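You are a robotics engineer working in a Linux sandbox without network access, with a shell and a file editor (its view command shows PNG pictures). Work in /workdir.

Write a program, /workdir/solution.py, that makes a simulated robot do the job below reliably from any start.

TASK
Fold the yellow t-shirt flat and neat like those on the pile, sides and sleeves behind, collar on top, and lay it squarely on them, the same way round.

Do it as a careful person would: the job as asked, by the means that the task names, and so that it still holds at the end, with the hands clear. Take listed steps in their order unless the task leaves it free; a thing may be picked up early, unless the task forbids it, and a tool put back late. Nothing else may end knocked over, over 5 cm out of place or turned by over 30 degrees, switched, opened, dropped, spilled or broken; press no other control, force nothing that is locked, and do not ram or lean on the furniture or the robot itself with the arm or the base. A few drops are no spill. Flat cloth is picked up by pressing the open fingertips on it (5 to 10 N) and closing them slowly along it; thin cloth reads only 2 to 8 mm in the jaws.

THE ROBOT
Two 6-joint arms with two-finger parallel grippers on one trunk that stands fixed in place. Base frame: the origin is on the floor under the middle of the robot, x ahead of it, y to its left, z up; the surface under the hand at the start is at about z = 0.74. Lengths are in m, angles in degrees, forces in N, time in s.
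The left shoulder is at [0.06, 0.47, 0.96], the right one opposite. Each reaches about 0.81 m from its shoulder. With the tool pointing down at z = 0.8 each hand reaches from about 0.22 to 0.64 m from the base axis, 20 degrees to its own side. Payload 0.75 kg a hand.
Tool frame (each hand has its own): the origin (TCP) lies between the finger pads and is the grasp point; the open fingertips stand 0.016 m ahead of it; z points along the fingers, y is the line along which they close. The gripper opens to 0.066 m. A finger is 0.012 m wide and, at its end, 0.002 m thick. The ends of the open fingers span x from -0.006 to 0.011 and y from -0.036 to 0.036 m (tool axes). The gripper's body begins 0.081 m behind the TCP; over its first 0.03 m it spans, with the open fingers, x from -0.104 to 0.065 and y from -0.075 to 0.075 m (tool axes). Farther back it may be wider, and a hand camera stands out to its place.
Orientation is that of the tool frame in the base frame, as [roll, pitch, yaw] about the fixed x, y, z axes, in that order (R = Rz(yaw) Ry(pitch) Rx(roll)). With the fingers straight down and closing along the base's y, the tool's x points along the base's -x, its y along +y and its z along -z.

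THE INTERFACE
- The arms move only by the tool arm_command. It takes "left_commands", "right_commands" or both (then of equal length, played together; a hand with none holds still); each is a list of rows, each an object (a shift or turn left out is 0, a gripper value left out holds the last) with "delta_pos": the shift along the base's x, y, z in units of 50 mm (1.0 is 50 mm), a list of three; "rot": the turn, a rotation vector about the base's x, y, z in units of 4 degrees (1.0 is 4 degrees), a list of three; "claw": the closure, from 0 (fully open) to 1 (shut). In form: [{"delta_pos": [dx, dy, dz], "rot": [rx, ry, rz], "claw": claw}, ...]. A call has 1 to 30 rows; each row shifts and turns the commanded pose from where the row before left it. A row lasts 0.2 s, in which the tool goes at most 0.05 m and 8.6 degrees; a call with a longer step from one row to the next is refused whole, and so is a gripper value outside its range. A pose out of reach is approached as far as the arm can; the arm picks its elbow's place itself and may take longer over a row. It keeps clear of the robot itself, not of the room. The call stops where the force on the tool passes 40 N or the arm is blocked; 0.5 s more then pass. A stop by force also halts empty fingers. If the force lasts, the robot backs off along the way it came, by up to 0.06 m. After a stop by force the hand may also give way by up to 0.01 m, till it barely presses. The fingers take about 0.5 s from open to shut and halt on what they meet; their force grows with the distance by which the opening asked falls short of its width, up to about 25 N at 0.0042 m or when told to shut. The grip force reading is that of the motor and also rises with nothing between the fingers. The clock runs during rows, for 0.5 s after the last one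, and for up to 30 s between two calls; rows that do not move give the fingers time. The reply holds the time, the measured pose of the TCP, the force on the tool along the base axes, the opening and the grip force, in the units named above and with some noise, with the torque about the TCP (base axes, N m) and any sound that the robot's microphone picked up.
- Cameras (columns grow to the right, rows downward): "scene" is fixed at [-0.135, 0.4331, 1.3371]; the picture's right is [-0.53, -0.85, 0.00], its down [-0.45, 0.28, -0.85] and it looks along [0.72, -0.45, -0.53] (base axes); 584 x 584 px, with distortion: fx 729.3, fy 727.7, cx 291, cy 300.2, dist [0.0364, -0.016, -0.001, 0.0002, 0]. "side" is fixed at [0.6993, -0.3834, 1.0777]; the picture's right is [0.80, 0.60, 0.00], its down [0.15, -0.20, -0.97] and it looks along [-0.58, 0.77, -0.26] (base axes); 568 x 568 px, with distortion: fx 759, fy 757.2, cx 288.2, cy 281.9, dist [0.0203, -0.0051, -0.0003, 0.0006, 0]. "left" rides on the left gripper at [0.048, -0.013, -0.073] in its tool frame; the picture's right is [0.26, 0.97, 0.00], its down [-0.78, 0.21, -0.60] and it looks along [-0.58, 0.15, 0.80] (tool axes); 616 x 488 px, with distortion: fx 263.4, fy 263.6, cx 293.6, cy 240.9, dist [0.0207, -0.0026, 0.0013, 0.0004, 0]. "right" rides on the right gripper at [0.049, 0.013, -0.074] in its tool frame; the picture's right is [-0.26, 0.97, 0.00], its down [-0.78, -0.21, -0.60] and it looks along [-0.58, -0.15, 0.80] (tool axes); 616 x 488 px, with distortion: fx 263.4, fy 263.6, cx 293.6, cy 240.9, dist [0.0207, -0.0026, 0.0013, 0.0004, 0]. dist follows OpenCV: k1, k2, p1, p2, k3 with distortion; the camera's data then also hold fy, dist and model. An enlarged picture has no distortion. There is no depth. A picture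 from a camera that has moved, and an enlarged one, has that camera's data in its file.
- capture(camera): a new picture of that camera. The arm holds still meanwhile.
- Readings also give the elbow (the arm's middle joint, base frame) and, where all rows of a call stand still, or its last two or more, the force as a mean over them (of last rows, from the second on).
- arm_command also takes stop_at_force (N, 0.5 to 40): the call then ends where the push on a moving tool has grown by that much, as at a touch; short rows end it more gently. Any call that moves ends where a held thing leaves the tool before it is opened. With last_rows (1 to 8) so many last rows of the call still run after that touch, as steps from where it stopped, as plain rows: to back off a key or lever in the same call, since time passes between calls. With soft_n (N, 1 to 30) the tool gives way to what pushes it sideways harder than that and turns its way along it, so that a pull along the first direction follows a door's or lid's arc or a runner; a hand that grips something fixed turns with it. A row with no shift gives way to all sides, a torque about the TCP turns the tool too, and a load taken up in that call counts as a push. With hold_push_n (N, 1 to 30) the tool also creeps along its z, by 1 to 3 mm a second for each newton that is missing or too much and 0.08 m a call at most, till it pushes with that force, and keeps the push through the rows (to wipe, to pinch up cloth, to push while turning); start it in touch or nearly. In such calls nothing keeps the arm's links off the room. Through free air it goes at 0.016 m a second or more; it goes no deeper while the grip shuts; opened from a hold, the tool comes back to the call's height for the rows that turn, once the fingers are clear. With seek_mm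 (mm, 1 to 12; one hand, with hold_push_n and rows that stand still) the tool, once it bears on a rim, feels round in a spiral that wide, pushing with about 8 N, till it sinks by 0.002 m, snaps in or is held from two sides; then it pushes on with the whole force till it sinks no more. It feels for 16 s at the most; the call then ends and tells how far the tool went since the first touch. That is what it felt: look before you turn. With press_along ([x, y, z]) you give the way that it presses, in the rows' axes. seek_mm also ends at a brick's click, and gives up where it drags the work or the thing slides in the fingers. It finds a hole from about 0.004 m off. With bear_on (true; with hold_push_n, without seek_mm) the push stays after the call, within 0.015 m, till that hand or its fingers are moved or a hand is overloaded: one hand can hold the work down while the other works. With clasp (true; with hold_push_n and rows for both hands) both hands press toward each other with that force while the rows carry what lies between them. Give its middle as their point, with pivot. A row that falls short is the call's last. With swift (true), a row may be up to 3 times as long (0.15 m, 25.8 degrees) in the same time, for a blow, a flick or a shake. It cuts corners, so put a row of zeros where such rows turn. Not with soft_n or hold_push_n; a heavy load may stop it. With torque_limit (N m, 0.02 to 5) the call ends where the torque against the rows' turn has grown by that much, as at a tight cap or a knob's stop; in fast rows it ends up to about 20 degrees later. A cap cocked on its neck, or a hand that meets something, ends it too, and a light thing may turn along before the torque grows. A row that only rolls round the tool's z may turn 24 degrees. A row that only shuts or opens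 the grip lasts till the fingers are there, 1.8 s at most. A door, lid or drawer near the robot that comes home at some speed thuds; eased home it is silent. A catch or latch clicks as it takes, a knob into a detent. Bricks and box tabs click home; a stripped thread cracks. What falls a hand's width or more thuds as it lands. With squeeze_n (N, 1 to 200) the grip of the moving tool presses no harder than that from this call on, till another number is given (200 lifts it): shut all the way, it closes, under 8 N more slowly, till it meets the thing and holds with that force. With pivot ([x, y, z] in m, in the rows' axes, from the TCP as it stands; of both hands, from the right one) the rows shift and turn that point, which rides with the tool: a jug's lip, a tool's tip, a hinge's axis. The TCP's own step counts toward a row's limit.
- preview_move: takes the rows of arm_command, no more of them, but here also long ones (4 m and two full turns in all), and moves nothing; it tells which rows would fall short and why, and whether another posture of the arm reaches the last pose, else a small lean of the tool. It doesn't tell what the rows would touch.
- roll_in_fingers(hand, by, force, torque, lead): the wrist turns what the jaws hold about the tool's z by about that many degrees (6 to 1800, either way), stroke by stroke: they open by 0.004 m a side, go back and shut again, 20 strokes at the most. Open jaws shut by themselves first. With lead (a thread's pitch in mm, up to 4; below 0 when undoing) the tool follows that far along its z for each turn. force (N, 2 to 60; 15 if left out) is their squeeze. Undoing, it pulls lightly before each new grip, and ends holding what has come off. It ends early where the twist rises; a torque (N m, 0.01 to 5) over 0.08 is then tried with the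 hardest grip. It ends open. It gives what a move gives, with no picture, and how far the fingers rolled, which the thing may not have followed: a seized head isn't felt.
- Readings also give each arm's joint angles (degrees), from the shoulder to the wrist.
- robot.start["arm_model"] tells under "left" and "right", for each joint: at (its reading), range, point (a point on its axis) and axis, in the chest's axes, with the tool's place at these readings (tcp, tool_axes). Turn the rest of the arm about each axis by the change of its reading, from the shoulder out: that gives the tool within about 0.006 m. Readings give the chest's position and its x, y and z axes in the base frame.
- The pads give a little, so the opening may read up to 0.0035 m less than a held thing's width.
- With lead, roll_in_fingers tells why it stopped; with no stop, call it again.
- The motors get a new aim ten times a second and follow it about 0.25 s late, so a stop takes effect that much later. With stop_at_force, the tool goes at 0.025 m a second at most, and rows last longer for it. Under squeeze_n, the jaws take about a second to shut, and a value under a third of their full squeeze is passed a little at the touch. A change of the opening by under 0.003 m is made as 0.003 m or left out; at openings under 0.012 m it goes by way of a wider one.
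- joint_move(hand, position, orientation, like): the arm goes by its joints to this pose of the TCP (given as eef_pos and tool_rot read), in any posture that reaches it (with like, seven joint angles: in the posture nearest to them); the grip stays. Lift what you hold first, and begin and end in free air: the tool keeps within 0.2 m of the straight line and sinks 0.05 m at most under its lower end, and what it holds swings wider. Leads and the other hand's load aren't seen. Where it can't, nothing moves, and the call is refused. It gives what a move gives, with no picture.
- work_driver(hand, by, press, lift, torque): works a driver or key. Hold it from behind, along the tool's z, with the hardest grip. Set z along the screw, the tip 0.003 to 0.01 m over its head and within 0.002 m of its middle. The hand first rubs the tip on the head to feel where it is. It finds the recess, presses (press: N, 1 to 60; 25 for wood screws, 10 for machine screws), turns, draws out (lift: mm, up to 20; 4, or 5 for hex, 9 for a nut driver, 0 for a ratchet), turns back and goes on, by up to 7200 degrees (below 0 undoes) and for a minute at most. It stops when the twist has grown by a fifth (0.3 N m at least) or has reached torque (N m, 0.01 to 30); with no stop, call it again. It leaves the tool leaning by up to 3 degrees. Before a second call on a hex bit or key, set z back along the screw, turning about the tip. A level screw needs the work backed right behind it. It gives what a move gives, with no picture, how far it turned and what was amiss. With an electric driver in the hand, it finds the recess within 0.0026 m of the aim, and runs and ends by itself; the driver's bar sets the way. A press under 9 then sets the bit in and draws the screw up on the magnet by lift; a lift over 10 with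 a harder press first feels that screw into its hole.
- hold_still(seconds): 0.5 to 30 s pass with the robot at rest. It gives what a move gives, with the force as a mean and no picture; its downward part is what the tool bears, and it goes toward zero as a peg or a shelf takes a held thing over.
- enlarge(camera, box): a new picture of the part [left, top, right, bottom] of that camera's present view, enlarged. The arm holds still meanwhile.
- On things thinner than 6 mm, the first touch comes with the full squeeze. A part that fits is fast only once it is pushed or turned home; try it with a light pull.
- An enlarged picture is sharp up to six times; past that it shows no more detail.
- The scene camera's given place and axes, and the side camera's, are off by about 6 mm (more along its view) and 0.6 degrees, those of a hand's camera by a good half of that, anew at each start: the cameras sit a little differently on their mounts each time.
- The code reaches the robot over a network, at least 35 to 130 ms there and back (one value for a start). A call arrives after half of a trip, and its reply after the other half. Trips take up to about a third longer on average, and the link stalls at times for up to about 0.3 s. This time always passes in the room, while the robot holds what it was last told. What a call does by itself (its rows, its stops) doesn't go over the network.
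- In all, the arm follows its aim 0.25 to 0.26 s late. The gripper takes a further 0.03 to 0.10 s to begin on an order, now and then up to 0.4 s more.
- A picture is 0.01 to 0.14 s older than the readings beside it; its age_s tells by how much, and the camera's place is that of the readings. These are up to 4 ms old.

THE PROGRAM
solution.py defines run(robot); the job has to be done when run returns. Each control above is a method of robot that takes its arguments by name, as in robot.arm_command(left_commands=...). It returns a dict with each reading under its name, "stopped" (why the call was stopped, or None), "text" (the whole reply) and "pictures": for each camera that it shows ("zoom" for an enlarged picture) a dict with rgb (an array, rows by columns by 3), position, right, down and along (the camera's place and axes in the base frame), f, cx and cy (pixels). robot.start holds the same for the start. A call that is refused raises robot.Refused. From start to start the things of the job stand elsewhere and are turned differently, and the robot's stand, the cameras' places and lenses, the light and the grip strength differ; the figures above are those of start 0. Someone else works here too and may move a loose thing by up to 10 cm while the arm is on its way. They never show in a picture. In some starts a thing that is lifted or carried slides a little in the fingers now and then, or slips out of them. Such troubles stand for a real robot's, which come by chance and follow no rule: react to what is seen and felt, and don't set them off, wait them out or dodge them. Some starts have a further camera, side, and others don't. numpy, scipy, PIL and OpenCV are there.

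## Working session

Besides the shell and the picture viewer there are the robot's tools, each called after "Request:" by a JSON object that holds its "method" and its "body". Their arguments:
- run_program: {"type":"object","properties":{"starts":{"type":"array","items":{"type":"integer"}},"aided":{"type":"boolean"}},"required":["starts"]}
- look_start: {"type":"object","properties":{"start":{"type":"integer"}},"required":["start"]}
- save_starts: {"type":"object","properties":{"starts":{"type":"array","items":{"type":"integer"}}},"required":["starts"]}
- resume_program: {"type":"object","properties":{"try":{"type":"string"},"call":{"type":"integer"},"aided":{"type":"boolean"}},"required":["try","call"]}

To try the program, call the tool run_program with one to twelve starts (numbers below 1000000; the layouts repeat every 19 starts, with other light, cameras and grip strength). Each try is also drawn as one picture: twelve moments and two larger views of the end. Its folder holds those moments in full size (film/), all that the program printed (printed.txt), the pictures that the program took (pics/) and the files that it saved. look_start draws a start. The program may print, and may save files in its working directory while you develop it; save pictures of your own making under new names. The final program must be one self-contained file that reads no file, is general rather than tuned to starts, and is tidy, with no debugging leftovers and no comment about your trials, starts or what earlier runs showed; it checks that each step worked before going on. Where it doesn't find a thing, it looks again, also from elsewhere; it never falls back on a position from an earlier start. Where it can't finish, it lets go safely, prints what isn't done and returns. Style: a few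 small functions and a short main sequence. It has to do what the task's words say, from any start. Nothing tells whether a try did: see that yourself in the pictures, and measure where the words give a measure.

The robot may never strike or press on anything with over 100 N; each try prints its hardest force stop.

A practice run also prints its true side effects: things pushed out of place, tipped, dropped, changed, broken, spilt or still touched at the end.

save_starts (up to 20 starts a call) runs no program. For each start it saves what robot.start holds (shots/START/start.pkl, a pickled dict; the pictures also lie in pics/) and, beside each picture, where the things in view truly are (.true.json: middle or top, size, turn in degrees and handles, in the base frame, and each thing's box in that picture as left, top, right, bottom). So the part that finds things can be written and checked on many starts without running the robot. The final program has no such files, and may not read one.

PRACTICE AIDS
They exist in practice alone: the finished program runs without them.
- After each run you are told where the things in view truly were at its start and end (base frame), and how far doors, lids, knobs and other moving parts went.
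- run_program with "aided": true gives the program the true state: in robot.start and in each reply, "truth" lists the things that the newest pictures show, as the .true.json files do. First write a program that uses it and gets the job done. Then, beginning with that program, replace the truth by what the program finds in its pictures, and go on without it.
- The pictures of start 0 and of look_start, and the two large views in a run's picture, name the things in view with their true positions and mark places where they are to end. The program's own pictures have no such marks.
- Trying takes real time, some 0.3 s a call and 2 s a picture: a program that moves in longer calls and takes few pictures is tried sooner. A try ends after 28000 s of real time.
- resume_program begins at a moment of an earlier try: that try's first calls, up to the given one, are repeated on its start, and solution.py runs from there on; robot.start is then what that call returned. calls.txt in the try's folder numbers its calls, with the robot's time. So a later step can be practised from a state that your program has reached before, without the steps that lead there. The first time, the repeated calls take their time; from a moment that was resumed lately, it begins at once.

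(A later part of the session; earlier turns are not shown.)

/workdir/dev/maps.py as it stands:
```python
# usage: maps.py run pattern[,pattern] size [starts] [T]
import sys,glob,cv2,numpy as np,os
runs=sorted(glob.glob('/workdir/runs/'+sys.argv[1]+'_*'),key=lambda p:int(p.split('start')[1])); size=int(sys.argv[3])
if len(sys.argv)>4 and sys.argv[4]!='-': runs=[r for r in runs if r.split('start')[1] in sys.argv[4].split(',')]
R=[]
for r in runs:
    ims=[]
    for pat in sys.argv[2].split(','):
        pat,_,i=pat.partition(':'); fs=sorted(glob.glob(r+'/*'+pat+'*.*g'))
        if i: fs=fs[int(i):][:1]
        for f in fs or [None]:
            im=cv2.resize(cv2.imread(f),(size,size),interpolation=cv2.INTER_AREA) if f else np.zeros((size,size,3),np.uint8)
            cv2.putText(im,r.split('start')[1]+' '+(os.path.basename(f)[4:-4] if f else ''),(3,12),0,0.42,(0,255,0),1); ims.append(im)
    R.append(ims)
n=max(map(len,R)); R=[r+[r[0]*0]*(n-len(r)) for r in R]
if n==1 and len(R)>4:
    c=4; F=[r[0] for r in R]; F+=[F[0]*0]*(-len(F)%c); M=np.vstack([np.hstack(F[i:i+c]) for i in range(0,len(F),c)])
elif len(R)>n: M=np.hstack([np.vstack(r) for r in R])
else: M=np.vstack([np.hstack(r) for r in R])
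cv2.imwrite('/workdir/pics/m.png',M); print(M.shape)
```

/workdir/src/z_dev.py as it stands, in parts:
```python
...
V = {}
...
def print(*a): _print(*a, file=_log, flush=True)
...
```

```bash
cd /workdir; cat > dev/pushes.py <<'E'
import sys,glob,re,numpy as np
for r in sorted(glob.glob('/workdir/runs/'+sys.argv[1]+'_*'),key=lambda p:int(p.split('start')[1])):
    if len(sys.argv)>2 and r.split('start')[1] not in sys.argv[2].split(','): continue
    L=open(r+'/log.txt').read().split('\n'); V=eval(L[0][2:]); print('==',r.split('start')[1],{k:V[k] for k in ('lean','ramp','stop','style') if k in V}); cur=None
    for l in L:
        if ' push:' in l:
            m=re.search(r'hand=(\S+) ahead=(\S+) far=(\S+) aside=\S+ turn=(\S+) goal=\((.*)\)',l); goal=np.array(m[5].split(),float); a=eval(m[2])
            cur='%s(%d,%d) %.2f/%+3.0f'%('L' if m[1]=='1.0' else 'R',a[0],a[1],float(m[3]),float(m[4]))
        elif cur and ' runup' in l: cur+=' z'+re.search(r'z=(\S+)',l)[1].replace('.0','')+' l%.0f'%float(l.split('lean=')[1])
        elif cur and ' pushed' in l: cur+=' end z%.0f'%(1000*eval(re.search(r'miss=(\S+)',l)[1])[2])
        elif cur and 'NOTE' in l: cur+=' !!'+re.sub(r'\(.*hand\): (the force on the tool passed its limit at)?','',l[8:]).replace('stopped in ','')[:70]
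        elif cur and 'PILE' in l:
            P=eval(l[8:]); print('  ',cur,'| err',[(round(1000*(p[0][0]-goal[0])),round(1000*(p[0][1]-goal[1])),round(p[1]-goal[2])) for p in P]); cur=None
        elif ' on pile' in l: print('   --')
E
python dev/pushes.py 029
```

```text
== 0 {'lean': 12, 'ramp': 1, 'stop': {'stop_at_force': 20}}
   R(-1,0) 0.09/ -0 z[11,9] l2 end z13 | err [(-10, -7, 5), (-3, -3, 2)]
   R(0,1) 0.24/-22 z[5,4] l12 end z12 | err [(6, -4, 2), (11, -12, 1)]
   --
   L(0,-1) 0.07/+15 z[8,5] l13 end z16 | err [(8, 13, -3), (13, 9, -4)]
   R(0,1) 0.05/ +6 z[7,5] l12 end z12 | err [(-1, -3, 2), (8, -5, 0)]
   L(0,-1) 0.08/+12 z[6,6] l12 end z13 | err [(4, 10, -1), (8, 17, -4)]
   R(0,-1) 0.16/-19 z[2,2] l12 end z9 | err [(1, -8, -1), (4, -2, -1)]
== 2 {'lean': 12, 'ramp': 1, 'stop': {}}
   R(0,1) 0.15/-14 z[8,2] l12 end z15 | err [(-16, 2, 2), (-18, -6, 2)]
   R(0,1) 0.28/-19 z[6,4] l12 end z12 | err [(5, -7, 1), (1, -11, 1)]
   --
   L(0,-1) 0.14/+21 z[6,6] l12 end z13 | err [(18, 1, -4), (17, 1, -4)]
   R(0,-1) 0.30/ +8 z[1,2] l12 end z23 | err [(11, 1, -4), (15, 143, -10)]
== 4 {'lean': 12, 'ramp': 0, 'stop': {}}
   R(0,1) 0.23/-42 z[1,2] l12 end z16 | err [(35, -15, 0), (34, -24, 0)]
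   L(0,-1) 0.08/+21 z[8,8] l32 !!row 7  40 N #78 [[0.437, -0.083, 0.763]] | err [(22, 33, -4), (25, 29, -4)]
   R(0,-1) 0.11/+24 z[11,7] l12 end z2 | err [(17, 14, 2), (16, 11, 0)]
   R(0,1) 0.17/-42 z[6,1] l12 end z2 | err [(17, -11, 0), (17, -21, 0)]
   --
   L(0,-1) 0.10/+26 z[9,5] l12 end z7 | err [(0, 4, -4), (3, 8, -4)]
   R(0,-1) 0.13/+16 z[1,1] l12 end z6 | err [(9, 7, -1), (9, 4, -2)]
== 5 {'lean': 22, 'ramp': 1, 'stop': {'stop_at_force': 20}}
   R(0,1) 0.28/ -2 z[5,5] l22 end z10 | err [(35, 4, 2), (37, 10, 3)]
   R(0,1) 0.10/-23 z[9,6] l22 end z6 | err [(14, -9, 0), (13, -15, 1)]
   --
   L(0,-1) 0.09/+22 z[6,5] l25 end z12 | err [(22, 9, -3), (24, 14, -3)]
   R(0,-1) 0.03/ +6 z[0,1] l22 end z7 | err [(4, 5, -2), (5, 10, -2)]
   R(0,-1) 0.28/ -3 z[-0,0] l22 end z20 | err [(11, 16, -1), (-4, 97, -2)]
== 7 {'lean': 22, 'ramp': 1, 'stop': {}}
   R(0,1) 0.20/-25 z[7,6] l22 end z12 | err [(3, -1, 2), (0, -3, 2)]
   --
   L(0,-1) 0.12/ +9 z[6,6] l22 end z9 | err [(-1, 11, -4), (-4, 5, -3)]
   R(0,-1) 0.10/+16 z[1,2] l22 end z17 | err [(6, 5, -2), (6, 9, -2)]
== 8 {'lean': 22, 'ramp': 1, 'stop': {}}
   R(0,1) 0.26/-52 z[9,9] l22 !!row 12  40 N #60 [[0.332, -0.372, 0.76]] | err [(-25, -141, 25), (-27, -138, 25)]
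   R(0,1) 0.14/-24 z[7,7] l22 !!row 2  49 N #74 [[0.342, -0.388, 0.76]] | err [(-25, -141, 25), (-27, -138, 25)]
   R(0,1) 0.14/-25 z[8,7] l22 !!row 3  41 N #88 [[0.343, -0.388, 0.76]] | err [(-25, -141, 25), (-27, -138, 25)]
   R(0,1) 0.14/-25 z[7,7] l22 !!row 3  41 N #102 [[0.347, -0.379, 0.759]] | err [(-25, -141, 25), (-27, -138, 25)]
   R(0,1) 0.14/-25 z[8,8] l22 !!row 4  41 N #117 [[0.345, -0.382, 0.76]] | err [(-24, -135, 22), (-27, -134, 22)]
   R(0,1) 0.14/-23 z[7,7] l22 !!row 2  47 N #131 [[0.343, -0.382, 0.759]] | err [(-24, -135, 22), (-27, -134, 22)]
   R(0,1) 0.14/-23 z[7,7] l22 !!row 3  40 N #145 [[0.341, -0.383, 0.76]] | err [(-24, -135, 22), (-27, -134, 22)]
== 10 {'lean': 12, 'ramp': 1, 'stop': {}}
   R(0,1) 0.29/-24 z[6,3] l12 end z13 | err [(-9, -3, 2), (-12, -9, 2)]
   --
   L(0,-1) 0.06/+11 z[6,5] l12 end z10 | err [(0, 2, -2), (-2, -2, -2)]
   R(0,-1) 0.23/+12 z[1,1] l12 end z22 | err [(4, -1, -4), (9, 36, -3)]
== 11 {'lean': 12, 'ramp': 0, 'stop': {}}
   R(0,1) 0.18/-29 z[8,6] l12 !!row 10  40 N #64 [[0.398, -0.326, 0.762]] | err [(13, -89, 14), (12, -92, 13)]
   R(0,1) 0.08/-15 z[7,7] l12 end z7 | err [(15, 0, -1), (8, -7, -1)]
   R(-1,0) 0.03/ -4 z[6,7] l3 end z5 | err [(-2, -4, 0), (1, -9, -1)]
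   --
   L(0,-1) 0.13/+34 z[8,6] l12 end z4 | err [(14, 12, 2), (18, 16, 1)]
   R(0,-1) 0.07/ -3 z[7,2] l12 end z2 | err [(4, 12, -1), (8, 19, -2)]
== 13 {'lean': 22, 'ramp': 1, 'stop': {'stop_at_force': 20}}
   R(0,1) 0.21/+19 z[10,6] l22 end z5 | err [(27, 0, 1), (29, 6, 1)]
   R(0,1) 0.13/-26 z[6,4] l22 end z8 | err [(21, -16, 0), (21, -22, 1)]
   R(-1,0) 0.03/ -4 z[11,8] l12 end z10 | err [(1, -7, 2), (3, -12, 2)]
   --
   L(0,-1) 0.09/+22 z[5,5] l22 end z8 | err [(4, 4, -1), (7, 14, -3)]
   R(0,-1) 0.25/-18 z[4,4] l22 end z15 | err [(7, -3, -1), (7, -1, -2)]
== 15 {'lean': 12, 'ramp': 1, 'stop': {}}
   R(0,1) 0.28/+16 z[8,1] l12 end z10 | err [(18, 5, 2), (22, 6, 3)]
   R(0,1) 0.11/-29 z[5,3] l12 end z8 | err [(10, -4, 1), (10, -14, 2)]
   --
   L(0,-1) 0.09/+19 z[6,7] l14 end z12 | err [(-5, 5, -5), (0, 5, -5)]
   R(0,-1) 0.04/ +1 z[-1,-0] l12 end z7 | err [(-7, -7, -4), (-3, -6, -4)]
   R(0,-1) 0.26/ +1 z[-0,1] l12 end z22 | err [(-12, 9, -4), (-13, 22, -5)]
== 17 {'lean': 12, 'ramp': 1, 'stop': {'stop_at_force': 20}}
   R(0,1) 0.27/-26 z[4,5] l12 end z18 | err [(32, -8, 1), (30, -20, 1)]
   L(0,-1) 0.08/+20 z[10,7] l27 end z12 | err [(16, 15, -5), (18, 15, -4)]
   R(0,-1) 0.14/+33 z[6,2] l12 end z11 | err [(13, 27, -1), (10, 23, -2)]
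   R(0,1) 0.20/-51 z[5,5] l12 end z12 | err [(20, -1, 1), (16, -11, 1)]
   L(0,-1) 0.09/+15 z[5,6] l22 end z16 | err [(16, 14, -4), (16, 13, -4)]
   R(0,-1) 0.09/+21 z[10,3] l12 end z6 | err [(15, 17, -1), (12, 13, -3)]
   R(0,1) 0.15/-40 z[7,4] l12 end z8 | err [(12, -2, 0), (7, -10, 1)]
   --
   L(0,-1) 0.10/+25 z[8,5] l12 end z12 | err [(-2, 7, -4), (-5, 11, -4)]
   R(0,-1) 0.18/ +4 z[2,3] l12 end z14 | err [(10, 7, -3), (7, 15, -3)]
== 18 {'lean': 22, 'ramp': 1, 'stop': {}}
   R(0,-1) 0.11/+24 z[9,8] l3 end z6 | err [(15, 0, 0), (13, 0, -2)]
   R(0,1) 0.17/+25 z[4,4] l22 end z6 | err [(20, 8, 1), (19, 4, 1)]
   R(0,1) 0.17/-43 z[5,5] l22 end z9 | err [(26, -16, 0), (24, -19, 0)]
   R(-1,0) 0.05/ -7 z[8,5] l3 end z14 | err [(-14, -2, 2), (-7, -5, 2)]
   R(1,0) 0.03/ -3 z[7,4] l22 end z8 | err [(-8, 7, 0), (-6, 6, 1)]
   --
   L(0,-1) 0.10/+24 z[10,10] l22 !!row 6  40 N #171 [[0.427, -0.026, 0.763]] | err [(6, 89, -18), (9, 85, -18)]
   L(0,-1) 0.11/+25 z[9,9] l22 !!row 6  40 N #187 [[0.421, -0.055, 0.763]] | err [(14, 82, -16), (19, 77, -16)]
   L(0,-1) 0.07/+13 z[8,9] l22 !!row 3  40 N #203 [[0.427, -0.044, 0.763]] | err [(12, 77, -14), (17, 72, -14)]
   L(0,-1) 0.07/+13 !!row 1  40 N #217 [[0.426, -0.035, 0.763]] | err [(13, 76, -13), (18, 71, -13)]
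   L(0,-1) 0.07/+13 !!row 1  40 N #231 [[0.424, -0.032, 0.763]] | err [(13, 76, -13), (18, 71, -13)]
   L(0,-1) 0.07/+13 z[8,9] l22 !!row 3  40 N #246 [[0.432, -0.043, 0.763]] | err [(13, 76, -13), (18, 71, -13)]
   L(0,-1) 0.07/+13 !!row 1  40 N #260 [[0.426, -0.032, 0.762]] | err [(13, 76, -13), (18, 71, -13)]
```

```bash
cd /workdir; cat > dev/pushfit.py <<'E'
import sys,glob,re,numpy as np
B=[];D=[];Y=[]
def loc(p,h,q): c,s=np.cos(np.radians(h)),np.sin(np.radians(h)); d=np.subtract(q[:2],p[:2]); return np.array([c*d[0]+s*d[1],-s*d[0]+c*d[1]])
for r in [r for a in sys.argv[1:] for r in sorted(glob.glob('/workdir/runs/'+a+'_*'))]:
    last=cur=box=None
    for l in open(r+'/log.txt'):
        m=re.search(r' (pile|result): shirt=\((.*)\) length=(\S+) width=(\S+)',l)
        if m: box=m[1],np.array(m[2].split(),float),float(m[3]),float(m[4])
        if ' push:' in l:
            m=re.search(r'hand=(\S+) ahead=(\S+) far=(\S+) aside=(\S+) turn=(\S+)',l); cur=[float(m[1]),eval(m[2])]+[float(x) for x in m.groups()[2:]]
        if 'NOTE' in l: cur=None
        if 'PILE' in l and len(l)>30:
            P=eval(l[8:]); p=[*P[0][0],P[0][1]]
            if len(P)<2 or np.linalg.norm(np.subtract(P[0][0],P[1][0]))>0.02: cur=None; continue
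            if box[0]=='pile': B.append([*loc(p,p[2],box[1]),box[1][2]-p[2],box[2],box[3]])
            if cur and cur[1][1]:
                d=loc(last,(last[2]+p[2])/2,p); s=cur[1][1]; D.append([cur[0],s,cur[2],cur[3],cur[4],d[1]*s,-d[0]*s,p[2]-last[2]])
            last=p; cur=None
B=np.array(B); print('red meas - truth (u,v,turn), size',B.mean(0).round(4),B.std(0).round(4),len(B))
D=np.array(D)
for h,s in ((-1,1),(-1,-1),(1,-1)):
    E=D[(D[:,0]==h)&(D[:,1]==s)]; A=np.c_[E[:,3],E[:,2],np.radians(E[:,4])]
    k=np.linalg.lstsq(A,E[:,6],rcond=None)[0]; print(h,s,len(E),'aside = %.2f asked + %.3f far + %.3f turn'%tuple(k),'res',(A@k-E[:,6]).std().round(4),'far err',(E[:,5]-E[:,2]).mean().round(4),(E[:,5]-E[:,2]).std().round(4),'turn err',(E[:,7]-E[:,4]).mean().round(1),(E[:,7]-E[:,4]).std().round(1))
E
python dev/pushfit.py 029; python dev/maps.py 029 result:0,result:-1 200 0,4,7,10,11,13,15,17; cat > dev/res.sh <<'E'
cd /workdir; for r in $(ls -d runs/$1_* | sort -t t -k3 -n); do f=$r/log.txt; echo ${r#*start} $(grep -m1 " half:" $f | grep -o "fold=[0-9.]*") $(grep " pinch:" $f | grep -o "widths=[^ ]*" | sed 's/widths=//; s/0\.00//g') $(grep -m1 " result:" $f | grep -o "length.*") $(grep " offset" $f | grep -o "at=.*") $(grep -A1 -E " result:" $f | grep -oE "top [0-9.]+" | sed 's/top 0.//' | sed -n '1p;2p;$p' | tr '\n' ' '); done
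E
bash dev/res.sh 029
```

```text
red meas - truth (u,v,turn), size [-0.0031  0.0013  0.6824  0.2179  0.1799] [0.0041 0.0029 0.7045 0.0019 0.0018] 51
-1 1 20 aside = 0.40 asked + -0.012 far + -0.004 turn res 0.0046 far err -0.0039 0.0074 turn err 1.9 1.4
-1 -1 13 aside = 0.55 asked + 0.061 far + -0.002 turn res 0.0041 far err -0.0063 0.0086 turn err -0.7 1.7
1 -1 13 aside = 0.38 asked + 0.048 far + 0.010 turn res 0.0034 far err -0.0108 0.0041 turn err -2.0 1.9
(400, 1600, 3)
0 fold=0.2186 [56,59] [59,62] length=0.2242 width=0.2045 at=[-0.0108,0.0061] turn=2.9146 81 808 809
2 fold=0.2086 [31,43] [43,66] length=0.2433 width=0.1968 at=[0.0045,0.0004] turn=0.7294 822 822 822
4 fold=0.1986 [37,68] [62,68] length=0.2426 width=0.1965 at=[-0.0036,-0.0004] turn=-2.0742 817 817 817
5 fold=0.2089 [61,46] [63,68] length=0.2297 width=0.193 at=[-0.0159,0.0048] turn=3.9546 815 811 811
7 fold=0.2145 [54,27] [62,61] length=0.2296 width=0.1993 at=[-0.0066,0.0026] turn=0.9382 826 811 812
8 fold=0.2161 [43,42] [72,43]
10 fold=0.2176 [56,34] [64,62] length=0.2283 width=0.2011 at=[-0.0025,0.0048] turn=1.8936 818 819 818
11 fold=0.225 [59,0.0] [58,23] [72,66] length=0.2353 width=0.187 at=[-0.0084,0.0043] turn=2.5825 811 81 811
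13 fold=0.209 [42,55] [62,64] length=0.2375 width=0.2122 at=[-0.003,0.0076] turn=1.2683 823 823 823
15 fold=0.2164 [56,55] [75,69] length=0.2277 width=0.1893 at=[-0.0069,-0.0024] turn=2.1214 813 81 81
17 fold=0.2094 [55,48] [72,72] length=0.2256 width=0.1981 at=[-0.0198,0.0006] turn=4.7884 813 811 811
18 fold=0.206 [47,31] [68,71] length=0.2371 width=0.2013 at=[-0.0068,0.0007] turn=0.7454 812 812 812
```

View /workdir/pics/m.png

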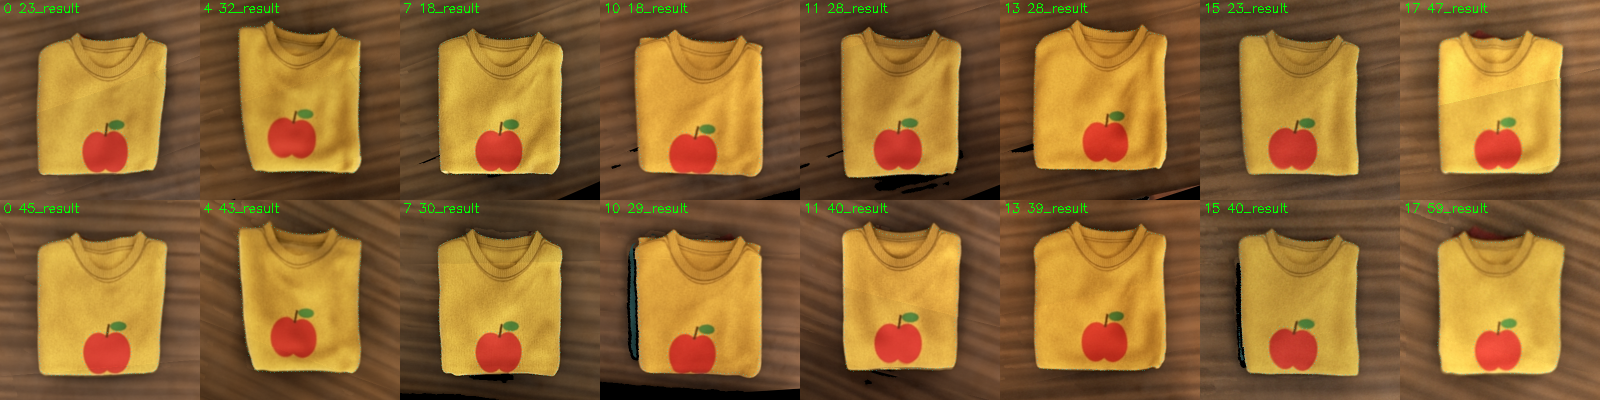

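```bash
cd /workdir; ls; ls src dev; cat src/mk.sh; cat src/v1.py; wc -l src/*.py
```

```text
dev
pics
runs
shots
solution.py
src
start0
dev:
all.pkl
allfake.sh
cal0.py
cal1.pkl
cal1.py
cal2.py
cal3.pkl
cal3.py
cov.py
crop.py
e1.py
e10.py
e11.py
e12.py
e2.py
e3.py
e3b.py
e4.py
e5.py
e6.py
e7.py
e8.py
e9.py
fake.py
fake2.py
first.py
half.py
ik.py
lib0.py
maps.py
mkres.py
mont.py
orth.py
plan.py
pushes.py
pushfit.py
res.sh
seg0.py
show.py
t1.py
vis.py
votes.py

src:
a_base.py
a_s1.py
b_old.py
b_s1.py
b_steps.py
mk.sh
res.py
v1.py
x1.py
x2.py
x3.py
y1.py
z_dev.py
#!/bin/bash
cd /workdir/src; cat a_base.py b_steps.py z_dev.py $@ > ../solution.py; python -c "import ast;ast.parse(open('/workdir/solution.py').read())"
def variants(n):
    S=[2,7,8,11,13,15,18,0,4,5,10,17]; i=S.index(n) if n in S else 0
    lean,ramp,stop=[(12,1,0),(22,1,0),(22,1,0),(12,0,0),(22,1,20),(12,1,0),(22,1,0),(12,1,20),(12,0,0),(22,1,20),(12,1,0),(12,1,20)][i]
    return dict(lean=lean,ramp=ramp,stop={'stop_at_force':stop} if stop else {},pat=i%2==1,bite=0.05,shift=0.027,skew=0.015,y=-0.12,inward={'left':14,'right':-6})
SNAP=('hang2','turn2','on pile')
   346 src/a_base.py
   334 src/a_s1.py
   287 src/b_old.py
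   326 src/b_s1.py
   298 src/b_steps.py
    11 src/res.py
     5 src/v1.py
   106 src/x1.py
    33 src/x2.py
    33 src/x3.py
    53 src/y1.py
    76 src/z_dev.py
  1908 total
```

```bash
cd /workdir; cat src/a_base.py
```

```text
"""Fold the yellow t-shirt like those on the pile and lay it on them.

Both hands lift the shirt across its middle and lay it down with the hem behind. They then lift it along
its right fold line and lay it on the pile in a zigzag, which puts both sides and sleeves behind. The left
hand doesn't reach the pile, so the pile is slid toward the middle for this and slid back afterwards.
Lengths are in m and angles in degrees. On the shirt, u runs from the hem to the collar, v to the left.
"""
import cv2
import numpy as np
from scipy.optimize import least_squares
from scipy.spatial.transform import Rotation as Rot

HANDS = ("left", "right")
SIDE = {"left": 1, "right": -1}
SHOULDER = {"left": np.array([0.06, 0.47, 0.96]), "right": np.array([0.06, -0.47, 0.96])}
TABLE = 0.74
TIP = 0.016                 # fingertips ahead of the TCP
OPEN = 0.066
WRIST, WRIST_REACH = 0.216, 0.58
DOWN = [0, 0, -1]

HALF_OUTLINE = np.array([(0, 0.166), (0.261, 0.166), (0.246, 0.203), (0.341, 0.262), (0.398, 0.168),
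                         (0.439, 0.064), (0.450, 0.056), (0.439, 0.033), (0.435, 0)])
OUTLINE = np.vstack([HALF_OUTLINE, HALF_OUTLINE[-2::-1] * [1, -1]])
LENGTH = 0.45
PILE_LENGTH, PILE_WIDTH, PILE_HEIGHT = 0.229, 0.189, 0.042

CELL, MAP_CORNER, MAP_SHAPE = 0.002, np.array([0.1, -0.8]), (400, 750)
FINGERS = [[(-1.3, 0.18), (-0.36, -0.22), (-0.2, -0.12), (-0.37, 1), (-1.3, 1)],
           [(0.25, -0.4), (1.3, -0.43), (1.3, 1), (0.78, 1), (0.25, -0.19)]]   # in the right camera's view


class Failed(Exception):
    """The job can't be finished."""


class Interrupted(Exception):
    """A move ended early, or the shirt no longer lies where it was measured."""


def unit(heading):
    return np.array([np.cos(np.radians(heading)), np.sin(np.radians(heading))])


def heading_of(vector):
    return np.degrees(np.arctan2(vector[1], vector[0]))


class Frame:
    """A place and a heading on the table."""

    def __init__(self, origin, heading):
        self.origin, self.heading = np.array(origin[:2], float), heading
        self.axes = np.array([unit(heading), unit(heading + 90)])

    def at(self, u, v, height=0.0):
        return np.r_[self.origin + np.array([u, v]) @ self.axes, TABLE + height]

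    def local(self, points):
        return (np.asarray(points)[..., :2] - self.origin) @ self.axes.T

    def shifted(self, u, v, turn=0):
        return Frame(self.at(u, v), self.heading + turn)


# ---------------------------------------------------------------- moving

def pose(point, yaw, lean=(0, 0)):
    """Fingertips at a point, pointing down, turned by yaw and leaning by so many degrees toward x and y."""
    return np.r_[point, yaw, lean].astype(float)


def rotation(p):
    return Rot.from_rotvec([p[5], -p[4], 0], degrees=True) * Rot.from_euler("yz", [180, p[3]], degrees=True)


def in_reach(hand, p, way=None):
    """The pose, leaning away from the shoulder (along a way, if given) as far as the arm needs."""
    out = p[:2] - SHOULDER[hand][:2]
    way = out / np.linalg.norm(out) if way is None else way * np.sign(way @ out)
    p = p.copy()
    for _ in range(70):
        if np.linalg.norm(p[:3] - WRIST * rotation(p).apply([0, 0, 1]) - SHOULDER[hand]) <= WRIST_REACH:
            break
        p[4:] += way
    return p


def raised(key, by):
    return {h: p + [0, 0, by, 0, 0, 0] for h, p in key.items()}


class Arms:
    """Moves the hands through true poses, allowing for what their readings are off by."""

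    def __init__(self, robot):
        self.robot, self.now = robot, robot.start
        self.model = robot.start["arm_model"]
        self.error = {h: np.zeros(10) for h in HANDS}   # four joint angles, TCP shift, camera shift
        self.aim, self.pose = {}, {}
        for h in HANDS:
            self.settle(h)

    def axes(self, hand):
        """Present axes of the joints that turn the arm, bend it, roll the forearm and roll the tool."""
        turn, axes, model = Rot.identity(), [], self.model[hand]
        for axis, at, angle in zip(model["axis"], model["at"], self.now[hand + "_joint angles"]):
            axes.append(turn.apply(axis))
            turn = Rot.from_rotvec(axes[-1] * (angle - at), degrees=True) * turn
        return np.array(axes)[[0, 1, 4, 6]]

    def place(self, hand):
        """Where the fingertips are."""
        turn = Rot.from_euler("xyz", self.now[hand + "_tool_rot"], degrees=True)
        turn = Rot.from_rotvec(self.error[hand][:4] @ self.axes(hand)) * turn
        return self.now[hand + "_eef_pos"] + self.error[hand][4:7] + turn.apply([0, 0, TIP])

    def width(self, hand):
        return self.now[hand + "_grip_width"]

    def settle(self, hand):
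        """Go on from where the hand is read to be."""
        turn = Rot.from_euler("xyz", self.now[hand + "_tool_rot"], degrees=True)
        self.aim[hand] = np.array(self.now[hand + "_eef_pos"]), turn
        z = turn.apply([0, 0, 1])
        p = pose(self.place(hand), 0, unit(heading_of(z)) * np.degrees(np.arccos(min(-z[2], 1))))
        yaw = (rotation(p).inv() * turn).as_rotvec(degrees=True)[2]
        last = self.pose[hand][3] if hand in self.pose else 0
        p[3] = last + (180 - yaw - last) % 360 - 180
        self.pose[hand] = p

    def send(self, rows, **options):
        self.now = self.robot.arm_command(**{h + "_commands": r for h, r in rows.items()}, **options)
        if self.now["stopped"] or "out of reach" in self.now["text"]:
            for h in rows:
                self.settle(h)
            raise Interrupted(self.now["stopped"] or "a pose was out of reach")

    def row(self, hand, p, opening):
        place = p[:3] - rotation(p).apply([0, 0, TIP]) - self.error[hand][4:7]
        turn = Rot.from_rotvec(-self.error[hand][:4] @ self.axes(hand)) * rotation(p)
        (last_place, last_turn), self.aim[hand], self.pose[hand] = self.aim[hand], (place, turn), p
        shift, spin = place - last_place, (turn * last_turn.inv()).as_rotvec(degrees=True)
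        return {"delta_pos": (shift / 0.05).tolist(), "rot": (spin / 4).tolist(),
                **({} if opening is None else {"claw": 1 - opening / OPEN})}

    def move(self, *keys, step=0.045, opening=None, **options):
        """Go through keys, each a pose for every hand that moves."""
        rows = {h: [] for h in keys[0]}
        for key in keys:
            ends = {h: (self.pose[h], in_reach(h, p)) for h, p in key.items()}
            count = max(int(max(np.linalg.norm((b - a)[:3]) / step, np.linalg.norm((b - a)[3:]) / 7)) + 1
                        for a, b in ends.values())
            for h, (a, b) in ends.items():
                rows[h] += [self.row(h, a + (b - a) * (i + 1) / count, opening) for i in range(count)]
        rows = split_long(rows)
        for i in range(0, len(rows[h]), 30):
            self.send({h: r[i:i + 30] for h, r in rows.items()}, **options)

    def follow(self, *keys, axes=(1, 1, 1), **options):
        """Go through keys, making up for how far the soft joints now are off their aim."""
        lag = {h: np.r_[np.clip(self.pose[h][:3] - self.place(h), -0.015, 0.015) * axes, 0, 0, 0] for h in keys[0]}
        self.move(*[{h: p + lag[h] for h, p in key.items()} for key in keys], **options)

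    def trim(self, key, axes=(1, 1, 0), within=0.002):
        """Make up for what the soft joints leave between the hands and their poses."""
        for _ in range(2):
            miss = {h: (p[:3] - self.place(h)) * axes for h, p in key.items()}
            if max(np.linalg.norm(m) for m in miss.values()) < within:
                break
            self.move({h: self.pose[h] + np.r_[m, 0, 0, 0] for h, m in miss.items()})

    def press(self, hands, force, row=None, count=1):
        self.send({h: [row or {}] * count for h in hands}, hold_push_n=force, press_along=DOWN)
        self.level(hands)

    def level(self, hands):
        """Go on from the height that pressing has led to."""
        for h in hands:
            self.aim[h][0][2] = self.now[h + "_eef_pos"][2]
            self.pose[h][2] = self.place(h)[2]

    def touch(self, hands, force):
        """Creep down till the fingers bear on what is under them."""
        for count in (4, 2, 2, 2, 2):
            before = {h: self.place(h)[2] for h in hands}
            self.press(hands, force, count=count)
            if all(before[h] - self.place(h)[2] < 0.0015 and self.now[h + "_wrist_force"][2] > force for h in hands):
                break

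    def rise(self, hands, by, **options):
        self.move(raised({h: self.pose[h] for h in hands}, by), **options)


def split_long(rows):
    """The same rows, each halved where one hand's is longer than a row may be."""
    out = {h: [] for h in rows}
    for both in zip(*rows.values()):
        parts = 1 + int(max(max(np.linalg.norm(r["delta_pos"]), np.linalg.norm(r["rot"]) / 2.1) for r in both))
        for h, r in zip(rows, both):
            out[h] += [{**r, **{k: [x / parts for x in r[k]] for k in ("delta_pos", "rot")}}] * parts
    return out


# ---------------------------------------------------------------- seeing

class View:
    """A hand camera's picture, sorted by colour, with the readings that go with it."""

    def __init__(self, arms, hand):
        self.hand, self.axes, self.tcp = hand, arms.axes(hand), np.array(arms.now[hand + "_eef_pos"])
        picture = arms.robot.capture(camera=hand)["pictures"][hand]
        self.position = np.array(picture["position"])
        self.frame = np.array([picture[k] for k in ("right", "down", "along")])
        self.lens = np.array([[picture["f"], 0, picture["cx"]], [0, picture.get("fy", picture["f"]), picture["cy"]], [0, 0, 1]])
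        self.dist = np.array(picture.get("dist", np.zeros(5)), float)
        r, g, b = cv2.split(np.log(cv2.GaussianBlur(picture["rgb"].astype(np.float32), (0, 0), 0.8) + 6))
        fingers = np.zeros(r.shape, np.uint8)
        for finger in FINGERS:
            corners = np.array(finger) * [-SIDE[hand], 1] * picture["f"] + self.lens[:2, 2]
            cv2.fillPoly(fingers, [corners.astype(np.int32)], 1)
        yellow = (g - b > 0.45) & (g - b - 1.4 * (r - g) > 0.25)
        red = (r - g > 0.5) & (r - 2 * g + b > 0.35)
        teal = g - r > 0.35
        wood = (g - b > 0.14) & (r - g > 0.12) & (r > np.log(45)) & ~yellow & ~red
        table = wood | teal
        signs = {"yellow": (yellow, table, red), "red": (red, table, False), "folded": (yellow, table | red, False)}
        self.seen = {k: np.select([own, (fingers == 1) | unsure, other], [1, 0, -1], -0.05).astype(np.float32)
                     for k, (own, other, unsure) in signs.items()}

    def camera(self, error):
        """The camera's true place and axes."""
        turn = Rot.from_rotvec(error[:4] @ self.axes)
        place = self.tcp + error[4:7] + turn.apply(self.position - self.tcp + error[7:] @ self.frame)
        return place, turn.apply(self.frame)

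    def edge_rays(self):
        """Rays, in the camera's axes, to where yellow cloth borders on the table."""
        mask = cv2.morphologyEx((self.seen["yellow"] == 1).astype(np.uint8), cv2.MORPH_OPEN, np.ones((3, 3), np.uint8))
        found = cv2.findContours(mask, cv2.RETR_EXTERNAL, cv2.CHAIN_APPROX_NONE)[0]
        pixels = [np.zeros((0, 2))]
        for line in (c[:, 0].astype(float) for c in found if cv2.contourArea(c) > 200):
            out = (np.roll(line, -3, 0) - np.roll(line, 3, 0))[:, ::-1] * [-1, 1]
            out /= np.linalg.norm(out, axis=1, keepdims=True) + 1e-9
            col, row = np.round(line + 5 * out).astype(int).T + 6
            pixels.append((line + 0.5 * out)[np.pad(self.seen["yellow"] == -1, 6)[row, col]])
        pixels = np.vstack(pixels)[::6]
        if not len(pixels):
            return np.zeros((0, 3))
        return np.c_[cv2.undistortPoints(pixels[:, None], self.lens, self.dist)[:, 0], np.ones(len(pixels))]

    def votes(self, error, colour, height):
        """A map of the plane at this height: above 0 where it shows the colour, below where it doesn't."""
        place, frame = self.camera(error)
        x, y = (np.indices(MAP_SHAPE, np.float32).T * CELL + (MAP_CORNER - place[:2]).astype(np.float32)).T
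        drop = TABLE + height - place[2]
        right, down, along = (a[0] * x + a[1] * y + a[2] * drop for a in frame)
        a, b = right / np.maximum(along, 1e-3), down / np.maximum(along, 1e-3)
        r2 = np.minimum(a * a + b * b, 4)
        bulge = 1 + self.dist[0] * r2 + self.dist[1] * r2 * r2
        col, row = (np.clip(c * bulge * self.lens[i, i] + self.lens[i, 2], -9, 9999).astype(np.float32)
                    for i, c in enumerate((a, b)))
        return cv2.remap(self.seen[colour], col, row, cv2.INTER_LINEAR) * (drop ** 2 / (drop ** 2 + x * x + y * y)) ** 4


class Patch:
    """The largest patch of a colour in some views, as seen from above."""

    def __init__(self, arms, views, colour, height):
        self.colour, self.height = colour, height
        votes = sum(v.votes(arms.error[v.hand], colour, height) for v in views)
        mask = cv2.morphologyEx((votes > 0).astype(np.uint8), cv2.MORPH_OPEN, np.ones((3, 3), np.uint8))
        found = cv2.findContours(mask, cv2.RETR_EXTERNAL, cv2.CHAIN_APPROX_NONE)[0]
        line = max(found, key=cv2.contourArea, default=np.zeros((1, 1, 2), np.int32))
        filled = cv2.drawContours(np.zeros_like(mask), [line], -1, 1, cv2.FILLED)
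        self.area = filled.sum() * CELL ** 2
        self.centre = np.argwhere(filled).mean(0) * CELL + MAP_CORNER
        self.mask, self.clear = mask & filled, (votes < 0).astype(np.uint8) & (1 - filled)
        sure = cv2.dilate(self.clear, np.ones((7, 7), np.uint8))[line[:, 0, 1], line[:, 0, 0]] > 0
        self.edge = line[sure, 0, ::-1] * CELL + MAP_CORNER
        self.whole = self.area > 0.015 and sure.mean() > 0.85

    def moved(self, arms, views):
        """Whether newer views show the patch's edge elsewhere."""
        votes = sum(v.votes(arms.error[v.hand], self.colour, self.height) for v in views)
        margin = np.ones((13, 13), np.uint8)
        wrong = (votes > 0.1) & (cv2.erode(self.clear, margin) == 1) | (votes < -0.1) & (cv2.erode(self.mask, margin) == 1)
        return wrong.sum() * CELL ** 2 > 0.0006


def outside(points, polygon=OUTLINE):
    """How far each point lies outside the polygon."""
    sides = np.roll(polygon, -1, 0) - polygon
    off = points[:, None] - polygon
    off = off - np.clip((off * sides).sum(2) / (sides ** 2).sum(1), 0, 1)[..., None] * sides
    nearest = np.linalg.norm(off, axis=2).argmin(1)
    off, side = off[np.arange(len(points)), nearest], sides[nearest]
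    return np.linalg.norm(off, axis=1) * np.sign(side[:, 0] * off[:, 1] - side[:, 1] * off[:, 0])


def fit_shirt(patch, headings, halved=False):
    """The shirt's frame (at the hem's middle, were it open), with the u of its near end and its misfit."""
    points = patch.edge[::3]

    def misfit(x):
        uv = Frame(x, x[2]).local(points)
        return np.maximum(outside(uv), x[3] - uv[:, 0]) if halved else outside(uv)

    def fit(heading):
        guess = Frame(patch.centre, heading)
        x = np.r_[guess.at(guess.local(points)[:, 0].max() - LENGTH, 0)[:2], heading, halved * LENGTH / 2]
        for soft in (0.01, 0.003):
            x = (found := least_squares(misfit, x, x_scale=[0.01, 0.01, 2, 0.01], loss="cauchy", f_scale=soft, max_nfev=40)).x
        return found

    x = min(map(fit, headings), key=lambda found: found.cost).x
    shirt = Frame(x, x[2])
    shirt.end, shirt.misfit = x[3], np.percentile(np.abs(misfit(x)), 80)
    return shirt


def calibrate(arms, sightings):
    """Find what each hand's readings are off by, from (frame, views) of the shirt lying open."""
    spread = np.tile(np.r_[np.radians([1.5, 1.5, 2.5, 2.5]), [0.003] * 3, 0.003, 0.003, 0.007], 2)
    seen = [(i, v, v.edge_rays()) for i, (_, views) in enumerate(sightings) for v in views]

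    def misfit(x):
        error, out = dict(zip(HANDS, (x[:20] * spread).reshape(2, 10))), []
        for i, view, rays in seen:
            (place, frame), shirt = view.camera(error[view.hand]), sightings[i][0]
            du, dv, turn = x[20 + 3 * i:23 + 3 * i]
            rays = rays @ frame
            ahead = rays * ((TABLE + 0.003 - place[2]) / np.minimum(rays[:, 2:], -0.05))
            uv = Frame(shirt.at(du / 100, dv / 100), shirt.heading + turn).local(place + ahead)
            out.append(outside(uv) / np.linalg.norm(ahead, axis=1) / 0.012)
        return np.concatenate(out)

    def cost(x, soft):
        off = misfit(x)
        return np.r_[off / (1 + (off / soft) ** 2) ** 0.25, x[:20], x[20:] / 20]

    x = np.zeros(20 + 3 * len(sightings))
    for soft in (3, 0.4):
        x = least_squares(cost, x, args=(soft,), max_nfev=8).x
    arms.error = dict(zip(HANDS, (x[:20] * spread).reshape(2, 10)))
    return np.percentile(np.abs(misfit(x)), 80) * 0.012
```

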